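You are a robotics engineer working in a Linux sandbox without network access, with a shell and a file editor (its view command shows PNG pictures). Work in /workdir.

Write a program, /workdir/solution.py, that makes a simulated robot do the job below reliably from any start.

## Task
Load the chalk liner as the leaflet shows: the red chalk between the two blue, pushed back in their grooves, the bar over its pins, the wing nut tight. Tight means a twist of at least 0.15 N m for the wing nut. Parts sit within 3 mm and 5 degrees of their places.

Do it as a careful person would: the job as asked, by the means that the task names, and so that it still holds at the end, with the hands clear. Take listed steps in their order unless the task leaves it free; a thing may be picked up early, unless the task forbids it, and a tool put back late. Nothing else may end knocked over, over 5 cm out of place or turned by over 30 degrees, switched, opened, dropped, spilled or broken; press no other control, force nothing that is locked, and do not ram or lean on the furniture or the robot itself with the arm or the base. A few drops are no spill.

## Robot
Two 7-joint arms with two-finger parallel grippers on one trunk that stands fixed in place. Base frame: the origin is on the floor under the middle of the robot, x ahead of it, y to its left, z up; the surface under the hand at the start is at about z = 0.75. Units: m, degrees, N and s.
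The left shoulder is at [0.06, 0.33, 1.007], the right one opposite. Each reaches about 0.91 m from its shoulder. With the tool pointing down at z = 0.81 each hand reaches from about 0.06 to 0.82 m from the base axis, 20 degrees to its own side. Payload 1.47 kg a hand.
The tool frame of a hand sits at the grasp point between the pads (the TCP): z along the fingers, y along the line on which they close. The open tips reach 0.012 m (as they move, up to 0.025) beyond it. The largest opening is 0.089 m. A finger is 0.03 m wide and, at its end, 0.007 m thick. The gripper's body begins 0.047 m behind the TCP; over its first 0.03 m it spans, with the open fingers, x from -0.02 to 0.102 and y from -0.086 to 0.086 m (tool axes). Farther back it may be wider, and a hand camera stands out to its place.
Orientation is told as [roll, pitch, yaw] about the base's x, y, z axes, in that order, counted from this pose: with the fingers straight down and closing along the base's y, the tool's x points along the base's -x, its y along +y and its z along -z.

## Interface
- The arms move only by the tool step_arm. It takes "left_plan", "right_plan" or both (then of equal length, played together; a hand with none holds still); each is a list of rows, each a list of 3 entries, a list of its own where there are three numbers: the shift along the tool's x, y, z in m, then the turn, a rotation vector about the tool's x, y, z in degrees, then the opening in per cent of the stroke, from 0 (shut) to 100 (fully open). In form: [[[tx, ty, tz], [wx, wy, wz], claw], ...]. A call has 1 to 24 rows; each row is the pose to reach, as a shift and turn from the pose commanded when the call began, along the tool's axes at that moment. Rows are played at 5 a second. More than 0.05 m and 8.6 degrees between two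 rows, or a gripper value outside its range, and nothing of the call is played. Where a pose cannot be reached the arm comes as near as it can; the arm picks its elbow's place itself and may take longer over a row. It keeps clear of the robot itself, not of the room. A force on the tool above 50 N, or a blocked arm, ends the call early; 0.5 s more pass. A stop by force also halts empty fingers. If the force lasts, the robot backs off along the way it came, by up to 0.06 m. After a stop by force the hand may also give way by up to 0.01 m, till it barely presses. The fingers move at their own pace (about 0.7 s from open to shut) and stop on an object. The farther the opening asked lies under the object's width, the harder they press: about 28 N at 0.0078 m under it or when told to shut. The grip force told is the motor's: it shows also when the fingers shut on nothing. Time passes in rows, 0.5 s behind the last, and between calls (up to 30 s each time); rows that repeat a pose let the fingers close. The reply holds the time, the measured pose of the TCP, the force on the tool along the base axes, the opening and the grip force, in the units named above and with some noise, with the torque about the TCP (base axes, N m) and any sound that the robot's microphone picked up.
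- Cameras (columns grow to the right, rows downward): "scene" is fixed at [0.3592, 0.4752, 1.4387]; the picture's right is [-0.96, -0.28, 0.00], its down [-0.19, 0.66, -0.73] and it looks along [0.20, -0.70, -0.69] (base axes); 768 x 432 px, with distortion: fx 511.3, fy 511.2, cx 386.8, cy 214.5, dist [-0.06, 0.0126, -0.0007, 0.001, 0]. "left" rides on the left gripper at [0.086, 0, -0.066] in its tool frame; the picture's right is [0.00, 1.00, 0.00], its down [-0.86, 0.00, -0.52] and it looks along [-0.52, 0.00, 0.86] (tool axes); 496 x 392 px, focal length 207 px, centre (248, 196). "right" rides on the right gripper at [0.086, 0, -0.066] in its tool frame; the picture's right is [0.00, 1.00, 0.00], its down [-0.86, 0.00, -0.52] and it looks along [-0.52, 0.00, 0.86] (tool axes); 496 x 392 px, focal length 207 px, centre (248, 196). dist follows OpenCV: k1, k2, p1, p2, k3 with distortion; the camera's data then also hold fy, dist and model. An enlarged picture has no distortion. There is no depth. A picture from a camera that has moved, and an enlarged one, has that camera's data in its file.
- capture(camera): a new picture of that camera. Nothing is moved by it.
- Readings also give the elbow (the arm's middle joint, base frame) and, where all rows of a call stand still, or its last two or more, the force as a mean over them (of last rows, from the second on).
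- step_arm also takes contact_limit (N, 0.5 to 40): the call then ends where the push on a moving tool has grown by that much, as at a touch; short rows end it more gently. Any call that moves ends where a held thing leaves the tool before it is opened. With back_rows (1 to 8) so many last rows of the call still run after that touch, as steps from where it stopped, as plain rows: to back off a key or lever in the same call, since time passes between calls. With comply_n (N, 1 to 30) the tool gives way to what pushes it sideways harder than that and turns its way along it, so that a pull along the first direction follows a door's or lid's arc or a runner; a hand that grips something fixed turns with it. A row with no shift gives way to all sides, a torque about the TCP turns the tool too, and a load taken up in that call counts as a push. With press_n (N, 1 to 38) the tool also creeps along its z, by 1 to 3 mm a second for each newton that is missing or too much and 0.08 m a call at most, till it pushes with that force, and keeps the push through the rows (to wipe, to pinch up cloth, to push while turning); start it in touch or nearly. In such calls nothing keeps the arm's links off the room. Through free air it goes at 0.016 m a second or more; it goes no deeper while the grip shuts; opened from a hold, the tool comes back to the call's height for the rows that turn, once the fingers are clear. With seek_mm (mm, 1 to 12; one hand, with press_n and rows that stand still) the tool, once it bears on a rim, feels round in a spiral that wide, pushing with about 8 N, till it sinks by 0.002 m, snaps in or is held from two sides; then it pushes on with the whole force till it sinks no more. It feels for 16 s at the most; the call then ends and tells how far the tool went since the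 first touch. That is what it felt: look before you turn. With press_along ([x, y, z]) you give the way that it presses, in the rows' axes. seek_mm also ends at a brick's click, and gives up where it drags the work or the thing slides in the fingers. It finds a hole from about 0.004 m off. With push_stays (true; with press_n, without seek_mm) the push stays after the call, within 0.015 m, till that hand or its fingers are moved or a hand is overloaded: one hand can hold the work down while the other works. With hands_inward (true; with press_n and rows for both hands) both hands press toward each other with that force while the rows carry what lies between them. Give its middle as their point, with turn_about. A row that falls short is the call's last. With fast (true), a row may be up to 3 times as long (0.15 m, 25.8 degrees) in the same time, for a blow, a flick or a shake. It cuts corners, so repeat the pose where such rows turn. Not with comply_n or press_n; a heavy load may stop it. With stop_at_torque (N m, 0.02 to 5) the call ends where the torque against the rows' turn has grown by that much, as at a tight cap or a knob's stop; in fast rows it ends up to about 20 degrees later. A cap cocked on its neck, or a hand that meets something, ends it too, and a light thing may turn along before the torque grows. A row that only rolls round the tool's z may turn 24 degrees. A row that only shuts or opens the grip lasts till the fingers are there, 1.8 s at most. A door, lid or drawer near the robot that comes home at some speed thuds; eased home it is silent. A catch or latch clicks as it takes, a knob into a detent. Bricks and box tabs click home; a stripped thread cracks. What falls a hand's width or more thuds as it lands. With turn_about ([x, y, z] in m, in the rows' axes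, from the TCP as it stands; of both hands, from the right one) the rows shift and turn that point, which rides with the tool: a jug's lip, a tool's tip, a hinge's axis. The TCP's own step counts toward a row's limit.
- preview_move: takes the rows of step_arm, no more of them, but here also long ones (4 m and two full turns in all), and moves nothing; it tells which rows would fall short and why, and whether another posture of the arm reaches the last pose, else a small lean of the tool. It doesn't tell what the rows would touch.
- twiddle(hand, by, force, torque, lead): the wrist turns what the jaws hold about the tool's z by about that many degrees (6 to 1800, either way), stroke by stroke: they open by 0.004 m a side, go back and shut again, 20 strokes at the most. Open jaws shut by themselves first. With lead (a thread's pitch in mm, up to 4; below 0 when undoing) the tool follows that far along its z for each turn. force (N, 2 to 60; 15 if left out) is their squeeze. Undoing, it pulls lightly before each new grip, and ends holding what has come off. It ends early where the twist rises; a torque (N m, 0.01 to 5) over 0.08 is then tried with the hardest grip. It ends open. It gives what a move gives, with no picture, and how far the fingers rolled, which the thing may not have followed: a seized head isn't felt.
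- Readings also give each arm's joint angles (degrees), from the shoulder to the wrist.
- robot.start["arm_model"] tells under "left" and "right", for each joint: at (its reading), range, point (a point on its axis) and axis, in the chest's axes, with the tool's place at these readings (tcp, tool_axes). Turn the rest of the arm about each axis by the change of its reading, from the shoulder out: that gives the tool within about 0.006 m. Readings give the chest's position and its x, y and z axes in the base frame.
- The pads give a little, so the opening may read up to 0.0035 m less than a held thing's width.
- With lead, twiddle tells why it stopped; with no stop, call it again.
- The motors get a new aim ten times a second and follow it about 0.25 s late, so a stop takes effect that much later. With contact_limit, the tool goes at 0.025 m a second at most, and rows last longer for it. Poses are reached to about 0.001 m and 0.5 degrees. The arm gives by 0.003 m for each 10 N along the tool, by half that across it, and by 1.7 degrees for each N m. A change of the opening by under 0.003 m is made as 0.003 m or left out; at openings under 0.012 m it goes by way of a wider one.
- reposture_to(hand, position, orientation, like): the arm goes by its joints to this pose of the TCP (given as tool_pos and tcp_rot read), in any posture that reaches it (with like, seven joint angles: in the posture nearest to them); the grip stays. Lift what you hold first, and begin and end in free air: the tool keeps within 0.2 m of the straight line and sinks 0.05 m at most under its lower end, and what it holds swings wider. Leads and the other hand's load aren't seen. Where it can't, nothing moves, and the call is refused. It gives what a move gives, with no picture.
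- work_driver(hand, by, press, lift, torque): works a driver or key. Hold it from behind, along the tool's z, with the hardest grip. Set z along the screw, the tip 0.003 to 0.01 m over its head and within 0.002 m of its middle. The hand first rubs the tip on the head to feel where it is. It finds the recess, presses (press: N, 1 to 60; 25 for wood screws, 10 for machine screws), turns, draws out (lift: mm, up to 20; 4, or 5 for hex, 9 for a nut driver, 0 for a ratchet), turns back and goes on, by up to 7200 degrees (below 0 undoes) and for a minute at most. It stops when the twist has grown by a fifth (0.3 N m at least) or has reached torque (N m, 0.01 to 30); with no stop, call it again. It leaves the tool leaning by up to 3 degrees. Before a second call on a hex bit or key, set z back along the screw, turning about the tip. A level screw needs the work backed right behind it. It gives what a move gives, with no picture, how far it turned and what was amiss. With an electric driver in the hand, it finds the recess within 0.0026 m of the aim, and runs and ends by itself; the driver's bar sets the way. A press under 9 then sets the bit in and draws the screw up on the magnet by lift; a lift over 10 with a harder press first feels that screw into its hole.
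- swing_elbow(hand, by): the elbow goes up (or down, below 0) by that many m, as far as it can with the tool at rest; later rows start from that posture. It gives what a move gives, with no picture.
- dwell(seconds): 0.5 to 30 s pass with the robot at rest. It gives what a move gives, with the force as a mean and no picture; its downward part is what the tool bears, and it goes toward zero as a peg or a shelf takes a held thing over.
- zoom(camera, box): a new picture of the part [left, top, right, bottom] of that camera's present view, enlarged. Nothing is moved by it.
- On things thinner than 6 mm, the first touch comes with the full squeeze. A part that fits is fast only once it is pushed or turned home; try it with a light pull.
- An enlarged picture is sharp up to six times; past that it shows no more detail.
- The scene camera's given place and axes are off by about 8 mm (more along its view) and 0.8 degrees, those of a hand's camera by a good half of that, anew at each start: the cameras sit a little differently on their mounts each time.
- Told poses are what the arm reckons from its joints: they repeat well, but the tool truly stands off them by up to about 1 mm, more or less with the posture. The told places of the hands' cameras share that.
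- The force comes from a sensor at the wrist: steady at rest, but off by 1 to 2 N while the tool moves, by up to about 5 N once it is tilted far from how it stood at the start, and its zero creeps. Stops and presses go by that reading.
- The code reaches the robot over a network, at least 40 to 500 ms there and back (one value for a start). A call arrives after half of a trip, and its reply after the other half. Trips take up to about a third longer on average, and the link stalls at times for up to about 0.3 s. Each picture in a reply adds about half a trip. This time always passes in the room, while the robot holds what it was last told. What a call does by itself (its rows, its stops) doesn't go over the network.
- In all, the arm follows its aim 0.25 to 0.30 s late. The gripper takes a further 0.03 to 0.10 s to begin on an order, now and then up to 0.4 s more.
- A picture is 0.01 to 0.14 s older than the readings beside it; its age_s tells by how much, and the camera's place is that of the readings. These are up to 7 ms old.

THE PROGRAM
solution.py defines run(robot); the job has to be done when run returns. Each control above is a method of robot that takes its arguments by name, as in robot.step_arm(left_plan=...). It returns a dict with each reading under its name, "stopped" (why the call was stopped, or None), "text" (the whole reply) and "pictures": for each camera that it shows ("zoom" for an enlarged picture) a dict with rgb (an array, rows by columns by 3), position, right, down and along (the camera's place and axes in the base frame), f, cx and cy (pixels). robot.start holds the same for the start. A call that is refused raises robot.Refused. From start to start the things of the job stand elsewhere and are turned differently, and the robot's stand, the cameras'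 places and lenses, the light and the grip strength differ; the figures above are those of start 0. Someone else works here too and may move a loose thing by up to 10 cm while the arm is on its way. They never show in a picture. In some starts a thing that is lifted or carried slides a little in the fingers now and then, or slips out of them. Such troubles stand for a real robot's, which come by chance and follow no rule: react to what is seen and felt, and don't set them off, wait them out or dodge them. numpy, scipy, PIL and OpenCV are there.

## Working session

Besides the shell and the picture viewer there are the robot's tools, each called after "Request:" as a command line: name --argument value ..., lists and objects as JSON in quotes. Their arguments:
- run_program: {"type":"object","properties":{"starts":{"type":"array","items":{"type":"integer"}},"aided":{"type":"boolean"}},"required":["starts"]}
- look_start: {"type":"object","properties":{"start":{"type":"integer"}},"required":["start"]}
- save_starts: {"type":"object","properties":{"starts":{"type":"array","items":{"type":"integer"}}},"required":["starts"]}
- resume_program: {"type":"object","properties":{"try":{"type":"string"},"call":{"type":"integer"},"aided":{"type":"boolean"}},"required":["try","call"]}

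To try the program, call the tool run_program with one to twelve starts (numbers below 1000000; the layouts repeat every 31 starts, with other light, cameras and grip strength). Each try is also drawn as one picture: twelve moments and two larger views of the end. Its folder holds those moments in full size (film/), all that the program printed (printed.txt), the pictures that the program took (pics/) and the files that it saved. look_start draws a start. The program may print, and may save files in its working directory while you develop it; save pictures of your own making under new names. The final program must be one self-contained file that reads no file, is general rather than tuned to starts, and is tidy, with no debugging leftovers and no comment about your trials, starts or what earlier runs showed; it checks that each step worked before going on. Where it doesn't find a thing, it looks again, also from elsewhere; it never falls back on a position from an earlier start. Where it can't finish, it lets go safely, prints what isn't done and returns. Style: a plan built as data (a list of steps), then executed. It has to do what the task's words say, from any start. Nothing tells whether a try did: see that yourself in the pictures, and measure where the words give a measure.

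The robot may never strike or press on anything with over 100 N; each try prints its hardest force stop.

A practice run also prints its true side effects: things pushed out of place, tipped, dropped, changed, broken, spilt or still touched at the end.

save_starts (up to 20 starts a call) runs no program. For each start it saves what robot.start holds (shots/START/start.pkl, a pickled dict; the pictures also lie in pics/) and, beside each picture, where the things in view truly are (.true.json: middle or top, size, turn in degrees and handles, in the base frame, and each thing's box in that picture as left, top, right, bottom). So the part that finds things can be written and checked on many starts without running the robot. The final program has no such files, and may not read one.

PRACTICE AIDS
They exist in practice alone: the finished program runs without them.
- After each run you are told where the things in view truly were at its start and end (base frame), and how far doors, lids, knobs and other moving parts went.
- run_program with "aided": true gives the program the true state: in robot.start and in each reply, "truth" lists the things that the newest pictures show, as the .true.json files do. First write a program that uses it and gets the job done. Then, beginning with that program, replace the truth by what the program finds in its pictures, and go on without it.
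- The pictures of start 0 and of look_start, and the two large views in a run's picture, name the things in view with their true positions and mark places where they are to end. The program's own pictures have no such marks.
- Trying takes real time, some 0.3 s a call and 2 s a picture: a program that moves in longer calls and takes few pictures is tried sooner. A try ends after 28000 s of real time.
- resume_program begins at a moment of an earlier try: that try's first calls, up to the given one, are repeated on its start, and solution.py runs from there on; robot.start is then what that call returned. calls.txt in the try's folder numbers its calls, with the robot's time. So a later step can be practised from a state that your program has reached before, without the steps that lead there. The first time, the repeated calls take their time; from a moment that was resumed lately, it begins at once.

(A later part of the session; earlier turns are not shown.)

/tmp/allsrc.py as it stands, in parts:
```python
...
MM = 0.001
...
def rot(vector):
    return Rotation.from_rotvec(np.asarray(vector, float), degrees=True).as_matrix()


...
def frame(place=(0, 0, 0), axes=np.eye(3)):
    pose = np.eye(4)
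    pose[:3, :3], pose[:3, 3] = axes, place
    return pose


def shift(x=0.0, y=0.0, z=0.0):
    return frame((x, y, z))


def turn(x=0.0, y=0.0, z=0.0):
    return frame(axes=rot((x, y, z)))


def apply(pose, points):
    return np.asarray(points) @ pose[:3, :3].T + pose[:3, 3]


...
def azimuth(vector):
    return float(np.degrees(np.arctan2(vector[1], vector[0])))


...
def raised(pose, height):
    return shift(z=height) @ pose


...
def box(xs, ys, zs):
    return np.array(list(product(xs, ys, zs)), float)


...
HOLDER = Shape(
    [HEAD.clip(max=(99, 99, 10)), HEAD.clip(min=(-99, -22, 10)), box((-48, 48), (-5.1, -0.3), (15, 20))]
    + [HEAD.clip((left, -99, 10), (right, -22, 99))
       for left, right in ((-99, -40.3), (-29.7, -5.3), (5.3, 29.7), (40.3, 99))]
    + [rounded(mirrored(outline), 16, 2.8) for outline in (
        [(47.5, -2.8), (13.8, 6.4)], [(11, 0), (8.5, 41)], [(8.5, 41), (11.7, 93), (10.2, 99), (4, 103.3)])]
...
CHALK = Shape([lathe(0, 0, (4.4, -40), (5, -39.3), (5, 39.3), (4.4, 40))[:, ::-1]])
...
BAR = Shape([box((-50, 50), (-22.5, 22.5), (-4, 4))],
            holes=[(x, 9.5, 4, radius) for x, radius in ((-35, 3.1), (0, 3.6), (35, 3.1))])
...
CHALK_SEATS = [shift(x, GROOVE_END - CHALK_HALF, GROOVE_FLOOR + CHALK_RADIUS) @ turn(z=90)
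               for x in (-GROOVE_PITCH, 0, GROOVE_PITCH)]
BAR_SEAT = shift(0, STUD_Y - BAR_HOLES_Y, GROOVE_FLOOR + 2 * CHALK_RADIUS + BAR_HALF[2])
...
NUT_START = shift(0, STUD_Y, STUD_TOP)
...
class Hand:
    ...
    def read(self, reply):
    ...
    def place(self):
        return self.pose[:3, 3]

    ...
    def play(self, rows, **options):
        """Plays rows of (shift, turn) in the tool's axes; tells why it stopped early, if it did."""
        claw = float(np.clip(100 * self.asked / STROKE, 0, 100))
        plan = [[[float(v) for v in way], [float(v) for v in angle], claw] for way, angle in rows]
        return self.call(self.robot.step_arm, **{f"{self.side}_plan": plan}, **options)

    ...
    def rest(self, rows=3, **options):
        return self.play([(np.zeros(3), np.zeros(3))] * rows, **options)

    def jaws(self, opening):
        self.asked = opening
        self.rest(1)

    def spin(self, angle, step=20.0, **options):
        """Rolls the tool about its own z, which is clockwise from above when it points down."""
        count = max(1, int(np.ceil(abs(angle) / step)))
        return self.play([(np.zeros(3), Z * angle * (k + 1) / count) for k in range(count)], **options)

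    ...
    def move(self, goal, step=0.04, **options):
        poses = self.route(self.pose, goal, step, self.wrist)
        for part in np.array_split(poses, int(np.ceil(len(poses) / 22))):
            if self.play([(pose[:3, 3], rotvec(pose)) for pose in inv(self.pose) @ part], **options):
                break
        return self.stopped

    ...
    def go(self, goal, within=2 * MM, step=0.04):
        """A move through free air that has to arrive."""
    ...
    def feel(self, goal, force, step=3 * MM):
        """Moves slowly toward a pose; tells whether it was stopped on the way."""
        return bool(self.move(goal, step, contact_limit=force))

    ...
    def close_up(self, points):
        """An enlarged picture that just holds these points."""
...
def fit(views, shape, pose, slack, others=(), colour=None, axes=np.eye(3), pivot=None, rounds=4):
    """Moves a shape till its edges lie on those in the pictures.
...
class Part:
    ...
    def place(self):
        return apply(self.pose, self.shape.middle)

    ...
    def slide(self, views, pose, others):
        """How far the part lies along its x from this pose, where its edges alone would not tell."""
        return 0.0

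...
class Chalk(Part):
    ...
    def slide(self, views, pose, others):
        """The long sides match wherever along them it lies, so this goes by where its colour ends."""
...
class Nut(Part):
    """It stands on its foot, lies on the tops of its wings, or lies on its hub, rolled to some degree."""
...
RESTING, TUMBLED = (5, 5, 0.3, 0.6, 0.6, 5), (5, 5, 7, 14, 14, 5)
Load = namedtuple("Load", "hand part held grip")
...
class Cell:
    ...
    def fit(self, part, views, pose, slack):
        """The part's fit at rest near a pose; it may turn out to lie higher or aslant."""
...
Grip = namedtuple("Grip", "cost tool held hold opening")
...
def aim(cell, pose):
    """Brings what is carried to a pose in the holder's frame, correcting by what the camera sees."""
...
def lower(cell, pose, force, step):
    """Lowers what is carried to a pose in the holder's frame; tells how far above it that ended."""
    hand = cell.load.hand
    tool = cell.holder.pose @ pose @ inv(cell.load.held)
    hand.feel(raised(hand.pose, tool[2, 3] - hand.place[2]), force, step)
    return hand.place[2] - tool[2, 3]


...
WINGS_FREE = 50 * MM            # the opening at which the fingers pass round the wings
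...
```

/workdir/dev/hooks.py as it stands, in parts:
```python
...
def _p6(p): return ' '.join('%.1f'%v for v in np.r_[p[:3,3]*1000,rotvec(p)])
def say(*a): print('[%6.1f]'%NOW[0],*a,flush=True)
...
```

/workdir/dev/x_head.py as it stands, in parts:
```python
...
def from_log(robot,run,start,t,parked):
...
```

```bash
cd /workdir; for r in 036_start19 034_start2 035_start10 035_start12; do echo "=== $r"; awk '/pick wing nut/{b=""} {b=b"\n"$0} /done: the wing nut on its thread/{print b; exit}' runs/$r/printed.txt | grep -v on_holder | tail -16 | cut -c1-230; done
```

```text
=== 036_start19
[ 326.0]   see holder #62 score 0.72 n 328 moved [-0.9 -0.2  0.1] at 625.5 -26.9 763.8 -0.4 -0.1 0.6
[ 326.0]   held #62 -1.4 -0.2 36.1 -1.3 -179.8 -0.3 score ['0.72', '0.41'] w 2.7 [ 10.  55.  40.  66. -34.  70. 118.]
[ 328.6]   see holder #63 score 0.74 n 266 moved [ 0.2 -0.2  0.2] at 625.7 -27.1 763.9 -0.5 -0.2 0.7
[ 328.6]   held #63 -1.4 -0.2 36.3 -1.8 -179.8 -0.1 score ['0.74', '0.44'] w 2.7 [ 10.  56.  40.  65. -34.  70. 118.]
[ 332.3]     play [0. 0. 0.] z 840.9 F [-0.2  -0.2  -0.03]
[ 334.6] STOP left stopped in row 8 (left hand): the force on the tool changed by as much as was asked; the commanded pose now li at [626.4 -38.8 833.5] F [ 0.1 -0.2  0.5] M [-0.11  0.04 -0.01]
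[ 334.6]   lower ended 3.2 above
[ 336.7]   spin 50 {'press_n': 4, 'stop_at_torque': 0.12} wrist -118 -> -70 moved [ 1.3 -0.8 -0.3] z 833.2 F [-1.5  1.2  4.2] M [0.05 0.08 0.01] w 2.7
[ 338.3]     play [-0. -0. -1.] z 833.2 F [ 0.76 -1.15  2.88]
[ 340.0]     play [-0. -0. -1.] z 833.2 F [-0.12  0.    2.56]
[ 341.5]     play [-0. -0. -1.] z 833.2 F [ 0.36 -0.77  0.81]
[ 343.1]     play [-0. -0. -1.] z 833.4 F [-0.27 -0.28 -1.42]
[ 344.6]     play [0. 0. 1.] z 833.2 F [-0.11 -0.23 -1.21]
[ 346.1]   see holder #64 score 0.69 n 308 moved [ 0.7 -0.2 -0. ] at 626.4 -27.3 763.9 -0.5 0.1 0.2
[ 346.1]   on_stud #65 True score 0.62 n 188 0.9 0.4 7.4 0.1 0.4 -159.9 h 6.50 holder 626.4 -27.3 763.9 -0.5 0.1 0.2
done: the wing nut on its thread
=== 034_start2
[ 355.0]   held #65 1.1 0.5 33.2 0.8 178.7 -0.2 score ['0.48'] w 2.7 [  -3.   70.   73.   81.  -76.   79. -126.]
[ 359.1]   see holder #66 score 0.68 n 290 moved [ 1.4 -1.2  0.8] at 675.9 -24.4 763.9 -0.3 -0.4 -0.9
[ 359.1]   held #66 1.1 0.4 33.2 1.7 178.7 -0.2 score ['0.68', '0.49'] w 2.7 [  -6.   72.   72.   57.  -64.   86. -111.]
[ 361.7]   see holder #67 score 0.71 n 301 moved [-0.1  0.2 -0.1] at 675.7 -24.2 763.8 -0.1 -0.3 -0.9
[ 361.7]   held #67 1.1 0.4 33.3 1.7 178.7 -0.2 score ['0.71', '0.45'] w 2.7 [  -5.   72.   72.   56.  -64.   86. -110.]
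[ 364.4]     play [0. 0. 0.] z 837.0 F [0.07 0.27 0.05]
[ 366.0] STOP right stopped in row 4 (right hand): the force on the tool changed by as much as was asked; the commanded pose now l at [676.7 -37.9 833.6] F [0.3 0.5 0.5] M [-0.13 -0.13  0.01]
[ 366.0]   lower ended 6.6 above
[ 367.8]   spin 50 {'press_n': 4, 'stop_at_torque': 0.12} wrist -110 -> -61 moved [-1.1  0.  -1.6] z 832.0 F [-0.7  0.1  3.3] M [-0.12 -0.02  0.01] w 3.3
[ 369.4]     play [-0. -0. -1.] z 832.1 F [-0.6   0.74  2.2 ]
[ 370.9]     play [-0. -0. -1.] z 832.1 F [-0.16  0.76  0.34]
[ 372.5]     play [-0. -0. -1.] z 832.8 F [ 0.19  0.36 -1.72]
[ 374.1]     play [0. 0. 1.] z 832.5 F [ 0.17  0.49 -1.32]
[ 375.5]   see holder #68 score 0.73 n 210 moved [-0.4 -1.7  0.2] at 675.3 -25.9 763.9 -0.2 -0.3 -0.9
[ 375.5]   on_stud #69 True score 0.67 n 145 -0.4 1.2 7.6 0.3 -0.0 -72.0 h 6.33 holder 675.3 -25.9 763.9 -0.2 -0.3 -0.9
done: the wing nut on its thread
=== 035_start10
[ 304.0]   see holder #57 score 0.65 n 338 moved [ 0.6 -0.  -0.1] at 625.7 -73.9 763.5 -0.2 0.1 -0.2
[ 304.0]   held #57 -0.1 0.6 34.5 -0.5 -179.8 -0.5 score ['0.65', '0.45'] w 2.7 [ 20.  63.  40.  49. -36.  77. 118.]
[ 306.4]   see holder #58 score 0.68 n 287 moved [-0.4 -0.1  0.2] at 625.3 -73.9 763.7 -0.4 0.2 -0.2
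[ 306.4]   held #58 -0.1 0.5 34.5 -0.3 -179.8 -0.7 score ['0.68', '0.49'] w 2.7 [ 19.  63.  40.  50. -36.  76. 119.]
[ 310.0]     play [0. 0. 0.] z 838.4 F [-0.27  0.14  0.  ]
[ 312.0] STOP left stopped in row 7 (left hand): the force on the tool changed by as much as was asked; the commanded pose now li at [624.7 -86.1 832.6] F [-0.3 -0.8  0.2] M [ 0.16 -0.12  0.  ]
[ 312.0]   lower ended 4.3 above
[ 313.7]   spin 50 {'press_n': 4, 'stop_at_torque': 0.12} wrist -119 -> -70 moved [ 0.6 -0.1 -0.2] z 832.4 F [-1.2  0.5  4.1] M [-0.12  0.12  0.03] w 2.7
[ 315.2]     play [-0. -0. -1.] z 832.4 F [-0.65 -0.83  2.68]
[ 316.8]     play [-0. -0. -1.] z 832.4 F [-0.33 -1.67  2.09]
[ 318.3]     play [-0. -0. -1.] z 832.8 F [-0.29 -0.17  1.08]
[ 319.8]     play [-0. -0. -1.] z 832.8 F [-0.54  0.27 -1.32]
[ 321.4]     play [0. 0. 1.] z 832.7 F [ 0.05  0.1  -0.94]
[ 322.7]   see holder #59 score 0.65 n 329 moved [ 0.8  0.5 -0.1] at 626.2 -73.5 763.6 -0.1 0.3 0.0
[ 322.7]   on_stud #60 True score 0.62 n 145 1.0 0.7 7.5 0.2 0.3 -160.4 h 6.43 holder 626.2 -73.5 763.6 -0.1 0.3 0.0
done: the wing nut on its thread
=== 035_start12
[ 300.2]   see holder #53 score 0.57 n 303 moved [-0.1 -0.   0.4] at 674.2 -24.2 763.9 -0.4 -0.2 -0.3
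[ 300.2]   held #53 0.3 -0.7 34.2 0.3 -179.9 -0.2 score ['0.57', '0.42'] w 2.9 [  -4.   67.   63.   59.  -56.   82. -112.]
[ 302.4]   see holder #54 score 0.66 n 267 moved [-0.1 -0.2 -0. ] at 674.1 -24.3 763.8 -0.3 -0.3 -0.2
[ 302.4]   held #54 0.3 -0.7 34.4 0.6 -179.9 -0.3 score ['0.66', '0.35'] w 2.9 [  -4.   67.   63.   59.  -57.   81. -112.]
[ 306.4]     play [0. 0. 0.] z 838.0 F [-0.12  0.08 -0.29]
[ 308.2] STOP right stopped in row 6 (right hand): the force on the tool changed by as much as was asked; the commanded pose now l at [674.8 -36.2 833. ] F [0.4 0.1 0.6] M [0.05 0.05 0.  ]
[ 308.2]   lower ended 4.6 above
[ 309.8]   spin 50 {'press_n': 4, 'stop_at_torque': 0.12} wrist -112 -> -64 moved [ 0.1 -0.4 -0.5] z 832.5 F [-1.5 -1.2  4.4] M [-0.05  0.03  0.03] w 2.9
[ 311.3]     play [-0. -0. -1.] z 832.5 F [-1.08 -0.9   2.91]
[ 312.7]     play [-0. -0. -1.] z 832.5 F [-0.32 -0.34  2.11]
[ 314.1]     play [-0. -0. -1.] z 832.5 F [0.35 0.18 0.43]
[ 315.6]     play [-0. -0. -1.] z 833.0 F [-0.01  0.04 -1.81]
[ 317.0]     play [0. 0. 1.] z 832.6 F [ 0.04  0.01 -1.75]
[ 318.3]   see holder #55 score 0.68 n 242 moved [0.8 0.1 0.1] at 674.9 -24.2 764.0 -0.2 -0.4 -1.3
[ 318.3]   on_stud #56 True score 0.66 n 187 -0.5 1.0 7.3 0.0 -0.1 -68.3 h 6.33 holder 674.9 -24.2 764.0 -0.2 -0.4 -1.3
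done: the wing nut on its thread
```

```bash
cd /workdir; for r in 036_start19 034_start2; do echo "=== $r"; awk '/pick wing nut/{b=""} {b=b"\n"$0} /done: the wing nut on its thread/{print b; exit}' runs/$r/printed.txt | grep -v on_holder | head -9 | cut -c1-200; done; for d in runs/03[0-6]_*; do echo "$d $(awk '/pick wing nut/{h=""} /held #/{if(h=="")h0=$(NF-NF+5)" "$(6)" "$(7); sub(/.*held #[0-9]+ /,""); h=$1" "$2" "$3; if(f==""){f=h}} /lower ended/{l=$(NF-1)} /spin 50/{sub(/.*moved/,""); s=$0; sub(/ z .*/,"",s); print "held",h,"lower",l,"spin",s}' $d/printed.txt | tail -1) push: $(grep push_back $d/printed.txt | head -3| awk '{printf "%s%.0f ", substr($4,1,1), $NF*1000}')"; done
```

```text
=== 036_start19

[ 308.6] pick wing nut left cost 0.00 w 2.8 tool [716.1 168.3 797.3] z [-0. -0. -1.] x [ 0.01 -1.    0.  ] held 0.1 0.0 34.7 -0.0 -179.8 0.0 [-21.  63.  63.  62. -53.  82. -68.]
[ 312.1]   see wing nut #59 True score 0.73 n 206 moved [-0.5  0.   0.1] at 715.5 168.3 762.8 0.1 0.1 90.6
[ 316.9]   see wing nut #60 True score 0.69 n 187 moved [ 0.1  0.4 -0.1] at 715.6 168.7 762.7 -0.1 0.0 90.5
[ 320.0]   held #61 -1.4 -0.2 35.6 -0.9 -179.8 -0.7 score ['0.54'] w 2.7 [-16.  67.  60.  63. -55.  77. -53.]
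[ 326.0]   see holder #62 score 0.72 n 328 moved [-0.9 -0.2  0.1] at 625.5 -26.9 763.8 -0.4 -0.1 0.6
[ 326.0]   held #62 -1.4 -0.2 36.1 -1.3 -179.8 -0.3 score ['0.72', '0.41'] w 2.7 [ 10.  55.  40.  66. -34.  70. 118.]
[ 328.6]   see holder #63 score 0.74 n 266 moved [ 0.2 -0.2  0.2] at 625.7 -27.1 763.9 -0.5 -0.2 0.7
[ 328.6]   held #63 -1.4 -0.2 36.3 -1.8 -179.8 -0.1 score ['0.74', '0.44'] w 2.7 [ 10.  56.  40.  65. -34.  70. 118.]
=== 034_start2

[ 331.9] pick wing nut right cost 1.21 w 2.8 tool [564.6  65.1 785.4] z [ 0.14 -0.07 -0.99] x [-0.93 -0.36 -0.1 ] held -0.3 0.0 34.7 -0.0 178.7 -0.0 [-107.   58.  114.  116.  -51.   94.  -72.]
[ 348.7]   see wing nut #63 True score 0.57 n 200 moved [ 0.2 -0.2 -0.4] at 569.6 63.6 750.7 -0.4 -0.1 20.3
[ 351.9]   see wing nut #64 True score 0.65 n 189 moved [-0.8 -0.4  2. ] at 568.8 63.2 752.8 -1.1 -6.4 20.5
[ 355.0]   held #65 1.1 0.5 33.2 0.8 178.7 -0.2 score ['0.48'] w 2.7 [  -3.   70.   73.   81.  -76.   79. -126.]
[ 359.1]   see holder #66 score 0.68 n 290 moved [ 1.4 -1.2  0.8] at 675.9 -24.4 763.9 -0.3 -0.4 -0.9
[ 359.1]   held #66 1.1 0.4 33.2 1.7 178.7 -0.2 score ['0.68', '0.49'] w 2.7 [  -6.   72.   72.   57.  -64.   86. -111.]
[ 361.7]   see holder #67 score 0.71 n 301 moved [-0.1  0.2 -0.1] at 675.7 -24.2 763.8 -0.1 -0.3 -0.9
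[ 361.7]   held #67 1.1 0.4 33.3 1.7 178.7 -0.2 score ['0.71', '0.45'] w 2.7 [  -5.   72.   72.   56.  -64.   86. -110.]
runs/030_start14  push: 
runs/030_start18 held 0.6 -0.5 33.6 lower 5.2 spin  [ 0.1 -0.2 -0.2] push: 
runs/030_start22 held 0.4 -0.2 34.6 lower 4.8 spin  [ 0.7  0.7 -0.2] push: 
runs/030_start28 held -0.1 -0.3 35.4 lower 4.0 spin  [ 0.8  0.2 -0.8] push: b4 b2 
runs/031_start18  push: 
runs/032_start14  push: 
runs/033_start1 held -0.1 -0.4 36.4 lower 3.6 spin  [ 0.4 -0.3 -0.1] push: b1 b11 r5 
runs/033_start14 held -0.1 0.3 33.7 lower 4.8 spin  [ 0.5  0.7 -0.2] push: 
runs/033_start16 held 0.0 -0.1 35.6 lower 3.9 spin  [-0.4  0.2 -0.1] push: 
runs/033_start17  push: 
runs/033_start4 held 0.4 -0.2 33.5 lower 5.1 spin  [ 0.5 -0.4 -0.2] push: 
runs/033_start9 held 0.3 -0.2 34.5 lower 5.1 spin  [ 0.2 -0.1 -0.2] push: b2 r2 b3 
runs/034_start17 held 0.3 -0.0 37.2 lower 3.9 spin  [ 0.1  0.3 -0.2] push: 
runs/034_start2 held 1.1 0.4 33.3 lower 6.6 spin  [-1.1  0.  -1.6] push: b11 r14 b20 
runs/034_start3 held -0.2 0.4 36.8 lower 2.1 spin  [ 0.8 -0.5 -0.5] push: b2 b2 
runs/034_start5 held -0.9 0.3 35.4 lower 3.6 spin  [ 0.9  0.6 -0.4] push: b2 r1 
runs/034_start7 held 0.3 -0.5 35.2 lower 3.5 spin  [ 0.   0.2 -0.2] push: b2 r2 b1 
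runs/034_start8 held -0.2 0.1 34.0 lower 4.6 spin  [ 0.6  0.9 -0.5] push: 
runs/035_start10 held -0.1 0.5 34.5 lower 4.3 spin  [ 0.6 -0.1 -0.2] push: 
runs/035_start11 held 0.7 0.2 35.3 lower 3.8 spin  [-0.4 -0.5 -0.4] push: 
runs/035_start12 held 0.3 -0.7 34.4 lower 4.6 spin  [ 0.1 -0.4 -0.5] push: 
runs/035_start13 held 0.3 -0.4 34.3 lower 4.9 spin  [ 0.2 -0.1 -0.1] push: b1 
runs/035_start15 held -0.4 0.1 35.4 lower 4.0 spin  [ 1.4 -1.  -0.2] push: b2 
runs/035_start19  push: 
runs/035_start20 held -0.0 -0.2 39.0 lower 3.7 spin  [-0.2  0.1 -0.1] push: b2 r2 b2 
runs/036_start19 held -1.4 -0.2 36.3 lower 3.2 spin  [ 1.3 -0.8 -0.3] push: b13 b17 b17 
```

```bash
cd /workdir; cat dev/xb.sh dev/x_head.py dev/x7.py; awk '$2>325 && $2<347' runs/036_start19/calls.txt; awk '$2>358 && $2<376' runs/034_start2/calls.txt
```

```text
#!/bin/bash
cd /workdir; cat dev/src/*.py dev/hooks.py dev/x_head.py $1 > solution.py; python3 -c "import solution"

def restore(robot,run):
    s=pickle.load(open(f'/workdir/runs/{run}/state.pkl','rb')); now=dict(robot.start)
    class R:
        start={**s['start'],**{k:v for k,v in now.items() if k!='pictures'}}
        def __getattr__(self,n): return getattr(robot,n)
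    cell=Cell(R()); cell.board=s['board']
    for h,m in zip(cell.hands,s['mounts']): h.mount=m
    for p,q in zip(cell.parts,s['parts']): p.pose=q
    cell.parked={h for h in cell.hands if h.side in s['parked']}
    return cell
def snap(cell,hand,part,tag='',m=12*MM):
    v=hand.close_up(around(part.shape,part.pose,m))
    f=fit([v],part.shape,part.pose,(4,4,4,15,15,15),(),part.colour)
    say('snap #%d'%v.n,tag,'%.2f'%f.score,_p6(f.pose),'up',f.pose[2,:3].round(2),'w %.1f'%(hand.opening*1000),'sq',hand.squeeze,'F',hand.force,'z %.1f'%(hand.place[2]*1000)); return f
def refit(cell,hand,part,tag=''):
    f=snap(cell,hand,part,tag); part.pose=cell.nut.put(f.pose,partial(cell.level,part)); return f
def from_log(robot,run,start,t,parked):
    L=pickle.load(open(f'/workdir/runs/{run}/log.pkl','rb')); now=dict(robot.start); s0=pickle.load(open(f'/workdir/shots/{start}/start.pkl','rb'))
    class R:
        start={**s0,**{k:v for k,v in now.items() if k!='pictures'}}
        def __getattr__(self,n): return getattr(robot,n)
    cell=Cell(R()); e=[e for e in L if e['t']>=t][0]; cell.board=e['board']
    for h in cell.hands: h.mount=[e for e in L if e['side']==h.side][-1]['mount'] if sum(e['side']==h.side for e in L)>4 else h.mount
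    for p,q in zip(cell.parts,e['parts']): p.pose=q
    cell.parked={h for h in cell.hands if h.side in parked}
    return cell
def _run(robot):
    cell=from_log(robot,'030_start14',14,345,['left'])
    for _ in range(3):
        if attempt(lambda cell: fetch(cell,cell.nut,[NUT_START@turn(z=y) for y in range(0,360,30)],square_pinch),cell): break
        attempt(make_safe,cell)
219 326.0 s step_arm
220 326.3 s zoom
221 327.6 s step_arm
222 328.6 s step_arm
223 328.8 s zoom
224 330.0 s step_arm
225 330.9 s step_arm
226 332.3 s step_arm
227 334.6 s step_arm
228 336.7 s step_arm
229 338.3 s step_arm
230 340.0 s step_arm
231 341.5 s step_arm
232 343.1 s step_arm
233 344.6 s step_arm
234 346.1 s step_arm
235 346.3 s zoom
236 346.7 s zoom
230 359.1 s step_arm
231 359.3 s zoom
232 360.7 s step_arm
233 361.7 s step_arm
234 361.9 s zoom
235 363.1 s step_arm
236 364.4 s step_arm
237 366.0 s step_arm
238 367.8 s step_arm
239 369.4 s step_arm
240 370.9 s step_arm
241 372.5 s step_arm
242 374.1 s step_arm
243 375.5 s step_arm
244 375.7 s zoom
```

```bash
cd /workdir; ls shots | tr '\n' ' '; cat >> dev/x_head.py <<'E'
def slides(cell,hand,tag):
    H=cell.holder.pose; v=hand.close_up(apply(H, box((-58, 58), (-108, 30), (5, 32)) * MM)); out=[]
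    h=fit([v],HOLDER,H,(3,3,2,2,2,3),[(BAR,H@BAR_SEAT)]).pose
    for k,c in enumerate(cell.chalks):
        p=H@CHALK_SEATS[k]; others=[(BAR,H@BAR_SEAT)]
        f=fit([v],CHALK,p@shift(c.slide([v],p,others)),RESTING,others,c.colour); out.append('%6.1f'%((inv(p)@f.pose)[0,3]*1000))
    say('SL #%d'%v.n,tag,*out,'holder',_p6(inv(H)@h),'tcp',(hand.place*1000).round(1),'F',hand.force,'M',hand.moment)
E
cat > dev/x8.py <<'E'
def _run(robot):
    cell=from_log(robot,'036_start19',19,328,['right']); hand=cell.left; hand.asked=0
    slides(cell,hand,'start')
    hand.feel(raised(hand.pose,-0.0105),2,1.5*MM); slides(cell,hand,'lowered')
    hand.spin(50, 10, press_n=4, stop_at_torque=0.12, turn_about=[-0.0014,-0.0002,0.0363]); slides(cell,hand,'spun')
    for k in range(4):
        hand.play([(-Z*MM,np.zeros(3))]*4); slides(cell,hand,'pull')
    hand.play([(Z*MM,np.zeros(3))]*4); slides(cell,hand,'back')
    hand.jaws(WINGS_FREE); slides(cell,hand,'open')
E
dev/xb.sh dev/x8.py
```

```text
0 1 10 11 12 13 14 15 16 17 18 19 2 20 21 22 23 24 25 26 27 28 29 3 30 4 5 6 7 8 9 
```

Request:
resume_program --try "036_start19" --call 226 --aided true

```text
start 19: the program ran to its end; ended at 350 s after 17 calls; force stops 0; side effects: none; picture: runs/037_start19/film.png
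truly, at the start (base frame, m): blue chalk middle [0.626, -0.235, 0.775], turned -90.0 degrees; red chalk middle [0.581, -0.235, 0.775], turned -90.0 degrees; blue chalk middle [0.671, -0.235, 0.775], turned -90.0 degrees; clamp bar middle [0.62, 0.17, 0.774], turned 180.0 degrees; wing nut middle [0.715, 0.17, 0.771], turned -90.0 degrees; liner holder middle [0.625, -0.008, 0.781], turned 180.0 degrees; liner parts board middle [0.645, -0.03, 0.764], turned -90.0 degrees; stationery drawer middle [0.414, 0.05, 0.637], slid to 0.0 (shut 0.0, open 0.27); index card middle [0.71, 0.37, 0.751], turned -87.0 degrees
truly, at the end (base frame, m): blue chalk middle [0.586, -0.087, 0.778], turned 83.0 degrees; red chalk middle [0.621, -0.089, 0.778], turned 83.0 degrees; blue chalk middle [0.655, -0.093, 0.778], turned 82.0 degrees; clamp bar middle [0.626, -0.049, 0.787], turned 173.0 degrees; wing nut middle [0.627, -0.039, 0.806], turned 20.0 degrees; liner holder middle [0.631, -0.009, 0.781], turned 173.0 degrees; liner parts board middle [0.646, -0.03, 0.764], turned -90.0 degrees; liner leaflet middle [0.878, -0.08, 0.883], turned -92.0 degrees; stationery drawer middle [0.414, 0.05, 0.637], slid to 0.0 (shut 0.0, open 0.27); manila folder cover middle [0.776, -0.521, 0.759], turned to -0.0 degrees (shut 0.0, open 182.0); white-clipped folder cover middle [0.789, -0.508, 0.766], turned to -0.0 degrees (shut 0.0, open 182.0); navy folder cover middle [0.777, -0.548, 0.754], turned to -0.0 degrees (shut 0.0, open 182.0); navy folder middle [0.782, -0.535, 0.752], turned -97.0 degrees; index card middle [0.71, 0.37, 0.751], turned -87.0 degrees; white-clipped folder middle [0.795, -0.495, 0.763], turned -98.0 degrees; cleaning drawer middle [0.413, -0.75, 0.637],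 slid to 0.0 (shut 0.0, open 0.27)
truly, parts that move: stationery drawer slides from 0 (shut) to 270 (open) mm: 0 at the start, 0 to 0 on the way, 0 at the end; manila folder cover turns from 0 (shut) to 182 (open) degrees: -0 at the start, -0 to -0 on the way, -0 at the end; white-clipped folder cover turns from 0 (shut) to 182 (open) degrees: -0 at the start, -0 to -0 on the way, -0 at the end; navy folder cover turns from 0 (shut) to 182 (open) degrees: -0 at the start, -0 to -0 on the way, -0 at the end; cleaning drawer slides from 0 (shut) to 270 (open) mm: 0 at the start, 0 to 0 on the way, 0 at the end
[ 332.3] SL #0 start    1.0   -0.1    0.4 holder 0.5 0.1 -0.0 -0.0 -0.0 0.1 tcp [627.  -38.8 840.7] F [-0.2  -0.2  -0.03] M [ 0.02  0.01 -0.02]
[ 334.6] STOP left stopped in row 6 (left hand): the force on the tool changed by as much as was asked; the commanded pose now li at [626.3 -38.1 834.4] F [-0.3 -0.1 -1.4] M [ 0.02 -0.02  0.  ]
[ 334.6] SL #1 lowered   -0.8    0.0   -1.4 holder 0.3 -0.2 1.3 0.0 -0.1 0.1 tcp [626.3 -38.1 834.4] F [-0.3 -0.1 -1.4] M [ 0.02 -0.02  0.  ]
[ 336.9]   spin 50 {'press_n': 4, 'stop_at_torque': 0.12} wrist -118 -> -70 moved [ 1.3 -1.3 -1.1] z 833.3 F [-1.1  0.5  3.3] M [0.05 0.04 0.02] w 2.7
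[ 336.9] SL #2 spun    1.2   -0.5   -2.1 holder -1.7 -1.4 -0.6 -1.2 0.2 -3.3 tcp [627.6 -39.4 833.3] F [-1.1  0.5  3.3] M [0.05 0.04 0.02]
[ 338.9] SL #3 pull    1.1   -0.6   -2.0 holder -1.4 -1.7 -1.1 -1.7 0.0 -3.4 tcp [627.7 -39.5 833.3] F [-2.41  1.46  3.62] M [0.07 0.05 0.  ]
[ 340.9] SL #4 pull    1.2   -0.6   -2.2 holder 0.9 -1.2 0.2 -0.0 0.3 -5.7 tcp [627.8 -39.6 833.3] F [-1.87  1.09  2.7 ] M [ 0.05  0.03 -0.01]
[ 343.0] SL #5 pull    1.0   -0.8   -2.1 holder 0.5 -1.4 -0.5 -0.7 0.6 -5.4 tcp [627.9 -39.6 833.3] F [-0.85  0.3   2.21] M [ 0.04 -0.01 -0.02]
[ 345.0] SL #6 pull    1.1   -0.7   -2.0 holder 0.4 -1.5 -0.8 -0.7 1.2 -5.6 tcp [627.9 -39.6 833.4] F [ 0.08 -0.44  0.62] M [ 0.03 -0.04 -0.03]
[ 347.0] SL #7 back    1.0   -0.7   -1.9 holder 1.2 0.1 0.0 -0.5 0.3 -5.6 tcp [627.9 -39.6 833.4] F [-0.21 -0.24  0.18] M [ 0.05 -0.02 -0.02]
[ 349.1] SL #8 open    0.2   -0.5   -2.1 holder -0.1 -1.4 -0.3 -0.8 0.1 -4.7 tcp [627.5 -39.7 833.3] F [-0.21 -0.2   0.06] M [ 0.05 -0.01 -0.01]
```

```bash
cd /workdir; cat > dev/x8.py <<'E'
def _run(robot):
    cell=from_log(robot,'036_start19',19,328,['right']); hand=cell.left; hand.asked=0
    slides(cell,hand,'start')
E
dev/xb.sh dev/x8.py
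```

```text
(no output)
```

Request:
resume_program --try "036_start19" --call 227 --aided true

```text
start 19: the program ran to its end; ended at 335 s after 1 calls; force stops 0; side effects: liner nut is still touched; picture: runs/038_start19/film.png
truly, at the start (base frame, m): blue chalk middle [0.626, -0.235, 0.775], turned -90.0 degrees; red chalk middle [0.581, -0.235, 0.775], turned -90.0 degrees; blue chalk middle [0.671, -0.235, 0.775], turned -90.0 degrees; clamp bar middle [0.62, 0.17, 0.774], turned 180.0 degrees; wing nut middle [0.715, 0.17, 0.771], turned -90.0 degrees; liner holder middle [0.625, -0.008, 0.781], turned 180.0 degrees; liner parts board middle [0.645, -0.03, 0.764], turned -90.0 degrees; stationery drawer middle [0.414, 0.05, 0.637], slid to 0.0 (shut 0.0, open 0.27); index card middle [0.71, 0.37, 0.751], turned -87.0 degrees
truly, at the end (base frame, m): blue chalk middle [0.591, -0.112, 0.775], turned 90.0 degrees; red chalk middle [0.626, -0.095, 0.778], turned 90.0 degrees; blue chalk middle [0.661, -0.103, 0.778], turned 89.0 degrees; clamp bar middle [0.627, -0.049, 0.788], turned -180.0 degrees; wing nut middle [0.626, -0.039, 0.806], turned 70.0 degrees; liner holder middle [0.626, -0.008, 0.782], turned -180.0 degrees; liner parts board middle [0.646, -0.03, 0.764], turned -90.0 degrees; liner leaflet middle [0.878, -0.08, 0.883], turned -92.0 degrees; stationery drawer middle [0.414, 0.05, 0.637], slid to 0.0 (shut 0.0, open 0.27); manila folder cover middle [0.776, -0.521, 0.759], turned to -0.0 degrees (shut 0.0, open 182.0); manila folder middle [0.779, -0.508, 0.757], turned -97.0 degrees; white-clipped folder cover middle [0.789, -0.508, 0.766], turned to -0.0 degrees (shut 0.0, open 182.0); navy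 folder cover middle [0.777, -0.548, 0.754], turned to -0.0 degrees (shut 0.0, open 182.0); navy folder middle [0.782, -0.535, 0.752], turned -97.0 degrees; index card middle [0.71, 0.37, 0.751], turned -87.0 degrees; white-clipped folder middle [0.795, -0.495, 0.763], turned -98.0 degrees
truly, parts that move: stationery drawer slides from 0 (shut) to 270 (open) mm: 0 at the start, 0 to 0 on the way, 0 at the end; manila folder cover turns from 0 (shut) to 182 (open) degrees: -0 at the start, -0 to -0 on the way, -0 at the end; white-clipped folder cover turns from 0 (shut) to 182 (open) degrees: -0 at the start, -0 to -0 on the way, -0 at the end; navy folder cover turns from 0 (shut) to 182 (open) degrees: -0 at the start, -0 to -0 on the way, -0 at the end
[ 334.6] STOP right stopped in row 8 (left hand): the force on the tool changed by as much as was asked; the commanded pose now li at [ 449.5 -499.5 1008.7] F [-0.1  0.3  0. ] M [-0.05  0.    0.01]
[ 334.6] STOP left stopped in row 8 (left hand): the force on the tool changed by as much as was asked; the commanded pose now li at [626.4 -38.7 833.4] F [ 0.1 -0.2  0.5] M [-0.11  0.04 -0.01]
[ 334.6] SL #0 start    6.4   -0.0  -14.8 holder 0.3 -0.5 0.4 0.2 -0.1 0.3 tcp [626.4 -38.7 833.4] F [ 0.1 -0.2  0.5] M [-0.11  0.04 -0.01]
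```

```bash
cd /workdir; cat > dev/t_snap.py <<'E'
import re,glob,numpy as np
for d in sorted(glob.glob('runs/03[0-6]_*')):
    L=open(d+'/printed.txt').read().split('\n')
    k=[i for i,l in enumerate(L) if 'spin 50' in l]
    if not k: continue
    k=k[-1]
    num=lambda s:np.array([float(x) for x in re.findall(r'-?\d+\.?\d*',s)])
    after=[l for l in L[k:] if 'see holder' in l][0]
    mv=num(after.split('moved')[1].split('at')[0])
    sp=num(L[k].split('moved')[1].split('z')[0])
    ch=[];seen=False
    for i in range(k,len(L)-1):
        if re.search(r'see \w+ chalk',L[i]) and 'on_holder' in L[i+1]:
            ch.append(num(L[i+1].split('chalk')[1])[1])
            if len(ch)>=5: break
    os=[l for l in L[k:] if 'on_stud' in l][0]
    print(d[5:],'holder moved',mv,'hand in spin',sp,'diff y %.1f'%(mv[1]-sp[1]),'nut yaw %.0f'%((num(os.split(' n ')[1])[6]+48+90)%180-90),'chalks',np.round(ch,1))
E
python3 dev/t_snap.py
```

```text
030_start18 holder moved [-1.1  1.1  0.1] hand in spin [ 0.1 -0.2 -0.2] diff y 1.3 nut yaw 64 chalks [-0.6 -0.6 -0.9 -0.2 -0.1]
030_start22 holder moved [-0.2 -0.2  0.2] hand in spin [ 0.7  0.7 -0.2] diff y -0.9 nut yaw 78 chalks [-0.6 -0.2 -0.7 -0.9 -0.8]
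030_start28 holder moved [-1.   0.5 -0.3] hand in spin [ 0.8  0.2 -0.8] diff y 0.3 nut yaw -33 chalks [-3.8 -0.8 -0.7 -1.8 -0.8]
033_start1 holder moved [ 0.6 -0.7 -0. ] hand in spin [ 0.4 -0.3 -0.1] diff y -0.4 nut yaw 69 chalks [ -8.7  -9.9 -11.3   0.   -4.6]
033_start14 holder moved [ 0.4  0.3 -0.1] hand in spin [ 0.5  0.7 -0.2] diff y -0.4 nut yaw -32 chalks [-0.2 -0.5 -0.5 -0.5 -0.3]
033_start16 holder moved [0.5 0.2 0.2] hand in spin [-0.4  0.2 -0.1] diff y 0.0 nut yaw 74 chalks [-0.8 -0.2 -0.2 -0.4  0. ]
033_start4 holder moved [-0.1 -0.5  0.4] hand in spin [ 0.5 -0.4 -0.2] diff y -0.1 nut yaw 80 chalks [-0.7 -0.3 -0.8 -0.7 -0.5]
033_start9 holder moved [-0.3 -0.2  0. ] hand in spin [ 0.2 -0.1 -0.2] diff y -0.1 nut yaw 68 chalks [-2.1 -0.6 -1.8 -0.1 -2.5]
034_start17 holder moved [ 1.6 -0.6  0.1] hand in spin [ 0.1  0.3 -0.2] diff y -0.9 nut yaw 68 chalks [-0.6 -0.2 -0.7 -0.9 -0.2]
034_start2 holder moved [-0.4 -1.7  0.2] hand in spin [-1.1  0.  -1.6] diff y -1.7 nut yaw -24 chalks [-10.6  -0.6 -13.8  -0.2 -20.3]
034_start3 holder moved [-0.2  0.6  0.1] hand in spin [ 0.8 -0.5 -0.5] diff y 1.1 nut yaw 72 chalks [-1.3 -0.9 -1.1 -2.1 -0.4]
034_start5 holder moved [ 0.1  0.8 -0.1] hand in spin [ 0.9  0.6 -0.4] diff y 0.2 nut yaw -28 chalks [-0.6 -1.  -1.6 -0.7 -0.7]
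034_start7 holder moved [ 1.   0.8 -0. ] hand in spin [ 0.   0.2 -0.2] diff y 0.6 nut yaw 69 chalks [-1.1 -0.9 -0.3 -2.1 -0.6]
034_start8 holder moved [0.9 0.5 0. ] hand in spin [ 0.6  0.9 -0.5] diff y -0.4 nut yaw -27 chalks [-0.4 -0.1 -0.2 -0.2 -0.2]
035_start10 holder moved [ 0.8  0.5 -0.1] hand in spin [ 0.6 -0.1 -0.2] diff y 0.6 nut yaw 68 chalks [-0.6 -0.3 -0.4 -0.5 -0.4]
035_start11 holder moved [ 0.9  0.3 -0.1] hand in spin [-0.4 -0.5 -0.4] diff y 0.8 nut yaw -32 chalks [-0.4 -0.8 -1.1 -0.5 -0.7]
035_start12 holder moved [0.8 0.1 0.1] hand in spin [ 0.1 -0.4 -0.5] diff y 0.5 nut yaw -20 chalks [-0.6 -0.4 -0.8 -0.8 -0.2]
035_start13 holder moved [-0.8 -0.4  0.1] hand in spin [ 0.2 -0.1 -0.1] diff y -0.3 nut yaw 78 chalks [-0.7 -0.6 -0.4 -1.3 -0.3]
035_start15 holder moved [0.3 0.9 0. ] hand in spin [ 1.4 -1.  -0.2] diff y 1.9 nut yaw 79 chalks [-0.8 -0.4 -1.7 -0.6 -0.6]
035_start20 holder moved [-0.1  0.3  0.3] hand in spin [-0.2  0.1 -0.1] diff y 0.2 nut yaw 79 chalks [-0.6 -0.8 -0.4 -1.7 -0.6]
036_start19 holder moved [ 0.7 -0.2 -0. ] hand in spin [ 1.3 -0.8 -0.3] diff y 0.6 nut yaw 68 chalks [-12.7 -16.6 -16.8 -15.1  -0.6]
```

```bash
cd /workdir; cat > dev/x8.py <<'E'
def _run(robot):
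    cell=from_log(robot,'036_start19',19,328,['right']); hand=cell.left; hand.asked=0
    held=inv(hand.pose)@cell.nut.pose; held=frame((-0.0014,-0.0002,0.0363),rot((-1.8,-179.8,-0.1)))
    g=Grip(0,None,held,Nut.pinch,0.013); cell.load=Load(hand,cell.nut,held,g)
    start=NUT_START@turn(z=azimuth((inv(cell.holder.pose)@hand.pose@held)[:3,0]))
    for bx,by in [(0,1.3)]*3+[(0,0.7)]*3+[(1,0.7),(-1,0.7)]*2+[(0,2)]*2+[(0,0)]*3+[(0,-0.6)]*3:
        aim(cell,shift(bx*MM,by*MM,4*MM)@start); slides(cell,hand,'before %s %s'%(bx,by)); z=hand.place[2]
        lower(cell,raised(start,-6*MM),2,1.5*MM); slides(cell,hand,'   after')
        for k in range(5):
            hand.spin(-30,10); hand.play([(-Z*1.5*MM,np.zeros(3))]*4)
            if hand.force[2]>-0.7 and hand.place[2]>z-0.0045: break
        hand.move(raised(hand.pose,5*MM)); hand.rest()
        if hand.force[2]<-0.7: say('STUCK'); return
E
dev/xb.sh dev/x8.py
```

```text
(no output)
```

Request:
resume_program --try "036_start19" --call 226 --aided true

```text
start 19: the program ran to its end; ended at 357 s after 21 calls; force stops 0; side effects: liner nut is still touched; picture: runs/039_start19/film.png
truly, at the start (base frame, m): blue chalk middle [0.626, -0.235, 0.775], turned -90.0 degrees; red chalk middle [0.581, -0.235, 0.775], turned -90.0 degrees; blue chalk middle [0.671, -0.235, 0.775], turned -90.0 degrees; clamp bar middle [0.62, 0.17, 0.774], turned 180.0 degrees; wing nut middle [0.715, 0.17, 0.771], turned -90.0 degrees; liner holder middle [0.625, -0.008, 0.781], turned 180.0 degrees; liner parts board middle [0.645, -0.03, 0.764], turned -90.0 degrees; stationery drawer middle [0.414, 0.05, 0.637], slid to 0.0 (shut 0.0, open 0.27); index card middle [0.71, 0.37, 0.751], turned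 -87.0 degrees
truly, at the end (base frame, m): blue chalk middle [0.682, -0.064, 0.792], turned -172.0 degrees; red chalk middle [0.678, -0.029, 0.792], turned -173.0 degrees; blue chalk middle [0.673, 0.006, 0.792], turned -172.0 degrees; clamp bar middle [0.638, -0.034, 0.801], turned -82.0 degrees; wing nut middle [0.628, -0.036, 0.82], turned 170.0 degrees; liner holder middle [0.598, -0.04, 0.795], turned -82.0 degrees; liner parts board middle [0.646, -0.03, 0.764], turned -90.0 degrees; liner leaflet middle [0.878, -0.08, 0.883], turned -92.0 degrees; stationery drawer middle [0.414, 0.05, 0.637], slid to 0.0 (shut 0.0, open 0.27); manila folder cover middle [0.776, -0.521, 0.759], turned to -0.0 degrees (shut 0.0, open 182.0); manila folder middle [0.779, -0.508, 0.757], turned -97.0 degrees; white-clipped folder cover middle [0.789, -0.508, 0.766], turned to -0.0 degrees (shut 0.0, open 182.0); navy folder cover middle [0.777, -0.548, 0.754], turned to -0.0 degrees (shut 0.0, open 182.0); navy folder middle [0.782, -0.535, 0.752], turned -97.0 degrees; index card middle [0.71, 0.37, 0.751], turned -87.0 degrees; white-clipped folder middle [0.795, -0.495, 0.763], turned -98.0 degrees
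truly, parts that move: stationery drawer slides from 0 (shut) to 270 (open) mm: 0 at the start, 0 to 0 on the way, 0 at the end; manila folder cover turns from 0 (shut) to 182 (open) degrees: -0 at the start, -0 to -0 on the way, -0 at the end; white-clipped folder cover turns from 0 (shut) to 182 (open) degrees: -0 at the start, -0 to -0 on the way, -0 at the end; navy folder cover turns from 0 (shut) to 182 (open) degrees: -0 at the start, -0 to -0 on the way, -0 at the end
[ 332.3]   see holder #0 score 0.71 n 315 moved [0.2 0.  0.1] at 625.6 -26.9 763.8 -0.4 -0.1 0.7
[ 332.3]   held #0 -1.4 -0.1 36.0 -1.8 -179.8 0.1 score ['0.71', '0.46'] w 2.7 [ 10.  56.  40.  65. -34.  70. 118.]
[ 334.7]   see holder #1 score 0.71 n 311 moved [ 0.1  0.4 -0.1] at 625.7 -26.5 763.8 -0.4 -0.1 0.7
[ 334.7]   held #1 -1.4 -0.2 36.0 -2.3 -179.8 -0.2 score ['0.71', '0.48'] w 2.7 [ 10.  55.  40.  66. -34.  70. 118.]
[ 337.0] SL #2 before 0 1.3    0.4   -0.5   -0.7 holder -0.0 -0.3 0.3 -0.1 -0.2 -0.0 tcp [626.5 -36.5 840.1] F [-0.1 -0.2 -0.3] M [ 0.03  0.   -0.01]
[ 339.6] STOP left stopped in row 7 (left hand): the force on the tool changed by as much as was asked; the commanded pose now li at [626.7 -36.9 833.3] F [-0.3 -1.  -0.1] M [ 0.11 -0.06 -0.02]
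[ 339.6]   lower ended 3.4 above
[ 339.6] SL #3    after    0.5   -0.0    0.3 holder 0.3 0.9 0.1 -0.1 -0.2 0.4 tcp [626.7 -36.9 833.3] F [-0.3 -1.  -0.1] M [ 0.11 -0.06 -0.02]
[ 341.4]   spin -30 {} wrist -118 -> -145 moved [-0.3 -0.3  0. ] z 833.3 F [-0.5 -0.5 -0.6] M [ 0.02 -0.01  0.  ] w 2.7
[ 343.0]     play [-0.  -0.  -1.5] z 835.0 F [-0.26 -0.18 -1.79]
[ 344.3]   spin -30 {} wrist -145 -> -174 moved [-0.2  0.2 -0.4] z 834.6 F [-0.2 -0.1 -1.7] M [ 0.02  0.   -0.01] w 2.7
[ 345.9]     play [-0.  -0.  -1.5] z 836.3 F [-0.2  -0.2  -1.74]
[ 347.2]   spin -30 {} wrist -174 -> -175 moved [-0.2 -0.9  1.1] z 837.4 F [-0.1 -0.1 -1.7] M [ 0.   -0.01 -0.01] w 2.7
[ 348.8]     play [-0.  -0.  -1.5] z 837.2 F [-0.21 -0.27 -1.75]
[ 350.4] SHORT left hand out of reach, approached as far as the arm can: row 2 (row 2: joint 7 at its end (1 is at the shoulder); short by 0.0 m and 9.0 degrees) [67.2, 86.0, -97.5, 61.7, 90.7, 98.6, 175.3]
[ 350.4]   spin -30 {} wrist -175 -> -175 moved [ 0.2 -0.5  1.2] z 838.4 F [-0.3  0.3 -1.9] M [-0.03 -0.06 -0.01] w 2.7
[ 352.0]     play [-0.  -0.  -1.5] z 839.8 F [-0.09 -0.23 -1.75]
[ 352.9] SHORT left hand out of reach, approached as far as the arm can: row 1 (row 1: joint 7 at its end (1 is at the shoulder); short by 0.0 m and 10.0 degrees) [67.3, 85.9, -97.6, 61.8, 90.5, 98.6, 175.2]
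[ 352.9]   spin -30 {} wrist -175 -> -175 moved [ 0.   0.  -0.1] z 839.7 F [-0.1 -0.2 -1.8] M [ 0.01  0.01 -0.01] w 2.7
[ 354.5]     play [-0.  -0.  -1.5] z 840.8 F [-0.16 -0.3  -1.75]
[ 356.8]     play [0. 0. 0.] z 846.0 F [-0.14 -0.23 -1.89]
[ 356.8] STUCK
```

```bash
cd /workdir; grep -E "SL|STUCK|Error|Setback" runs/039_start19/printed.txt | sed 's/ M \[.*//' | cut -c1-170
```

```text
[ 337.0] SL #2 before 0 1.3    0.4   -0.5   -0.7 holder -0.0 -0.3 0.3 -0.1 -0.2 -0.0 tcp [626.5 -36.5 840.1] F [-0.1 -0.2 -0.3]
[ 339.6] SL #3    after    0.5   -0.0    0.3 holder 0.3 0.9 0.1 -0.1 -0.2 0.4 tcp [626.7 -36.9 833.3] F [-0.3 -1.  -0.1]
[ 356.8] STUCK
```

```bash
cd /workdir; cat > dev/x8.py <<'E'
def _run(robot):
    import glob
    k=len(glob.glob('/workdir/runs/0[4-9]*_start19'))
    bx,by=[(0,-0.8),(0,-0.4),(1.2,0.9),(-1.2,0.9),(0,1.8),(0,-0.2),(0,0.5),(1.2,0.9)][k%8]
    cell=from_log(robot,'036_start19',19,328,['right']); hand=cell.left; hand.asked=0
    held=frame((-0.0014,-0.0002,0.0363),rot((-1.8,-179.8,-0.1)))
    hand.go(shift(bx*MM,by*MM)@hand.pose,0.4*MM); slides(cell,hand,'before %s %s'%(bx,by))
    hand.feel(raised(hand.pose,-0.0105),2,1.5*MM); slides(cell,hand,'   after')
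E
dev/xb.sh dev/x8.py
```

```text
(no output)
```

Request:
resume_program --try "036_start19" --call 226 --aided true

```text
start 19: the program ran to its end; ended at 337 s after 5 calls; force stops 0; side effects: liner nut is still touched; picture: runs/040_start19/film.png
truly, at the start (base frame, m): blue chalk middle [0.626, -0.235, 0.775], turned -90.0 degrees; red chalk middle [0.581, -0.235, 0.775], turned -90.0 degrees; blue chalk middle [0.671, -0.235, 0.775], turned -90.0 degrees; clamp bar middle [0.62, 0.17, 0.774], turned 180.0 degrees; wing nut middle [0.715, 0.17, 0.771], turned -90.0 degrees; liner holder middle [0.625, -0.008, 0.781], turned 180.0 degrees; liner parts board middle [0.645, -0.03, 0.764], turned -90.0 degrees; stationery drawer middle [0.414, 0.05, 0.637], slid to 0.0 (shut 0.0, open 0.27); index card middle [0.71, 0.37, 0.751], turned -87.0 degrees
truly, at the end (base frame, m): blue chalk middle [0.591, -0.101, 0.778], turned 91.0 degrees; red chalk middle [0.626, -0.104, 0.778], turned 90.0 degrees; blue chalk middle [0.66, -0.12, 0.774], turned 89.0 degrees; clamp bar middle [0.627, -0.049, 0.788], turned 179.0 degrees; wing nut middle [0.626, -0.039, 0.806], turned 70.0 degrees; liner holder middle [0.627, -0.009, 0.781], turned 179.0 degrees; liner parts board middle [0.646, -0.03, 0.764], turned -90.0 degrees; liner leaflet middle [0.878, -0.08, 0.883], turned -92.0 degrees; stationery drawer middle [0.414, 0.05, 0.637], slid to 0.0 (shut 0.0, open 0.27); manila folder cover middle [0.776, -0.521, 0.759], turned to -0.0 degrees (shut 0.0, open 182.0); manila folder middle [0.779, -0.508, 0.757], turned -97.0 degrees; white-clipped folder cover middle [0.789, -0.508, 0.766], turned to -0.0 degrees (shut 0.0,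 open 182.0); navy folder cover middle [0.777, -0.548, 0.754], turned to -0.0 degrees (shut 0.0, open 182.0); navy folder middle [0.782, -0.535, 0.752], turned -97.0 degrees; index card middle [0.71, 0.37, 0.751], turned -87.0 degrees; white-clipped folder middle [0.795, -0.495, 0.763], turned -98.0 degrees
truly, parts that move: stationery drawer slides from 0 (shut) to 270 (open) mm: 0 at the start, 0 to 0 on the way, 0 at the end; manila folder cover turns from 0 (shut) to 182 (open) degrees: -0 at the start, -0 to -0 on the way, -0 at the end; white-clipped folder cover turns from 0 (shut) to 182 (open) degrees: -0 at the start, -0 to -0 on the way, -0 at the end; navy folder cover turns from 0 (shut) to 182 (open) degrees: -0 at the start, -0 to -0 on the way, -0 at the end
[ 334.2] SL #0 before 0 -0.4    0.9   -0.2    0.3 holder 0.2 0.1 0.0 -0.0 0.1 0.1 tcp [626.9 -38.8 840.7] F [-0.3 -0.1  0. ] M [-0.01 -0.02 -0.01]
[ 336.8] STOP left stopped in row 7 (left hand): the force on the tool changed by as much as was asked; the commanded pose now li at [626.7 -39.1 833.4] F [ 0.  -0.3  0.1] M [ 0.16 -0.11  0.  ]
[ 336.8] SL #1    after   -0.7    0.0  -14.4 holder 0.8 -1.4 0.2 0.0 -0.0 -0.5 tcp [626.7 -39.1 833.4] F [ 0.  -0.3  0.1] M [ 0.16 -0.11  0.  ]
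```

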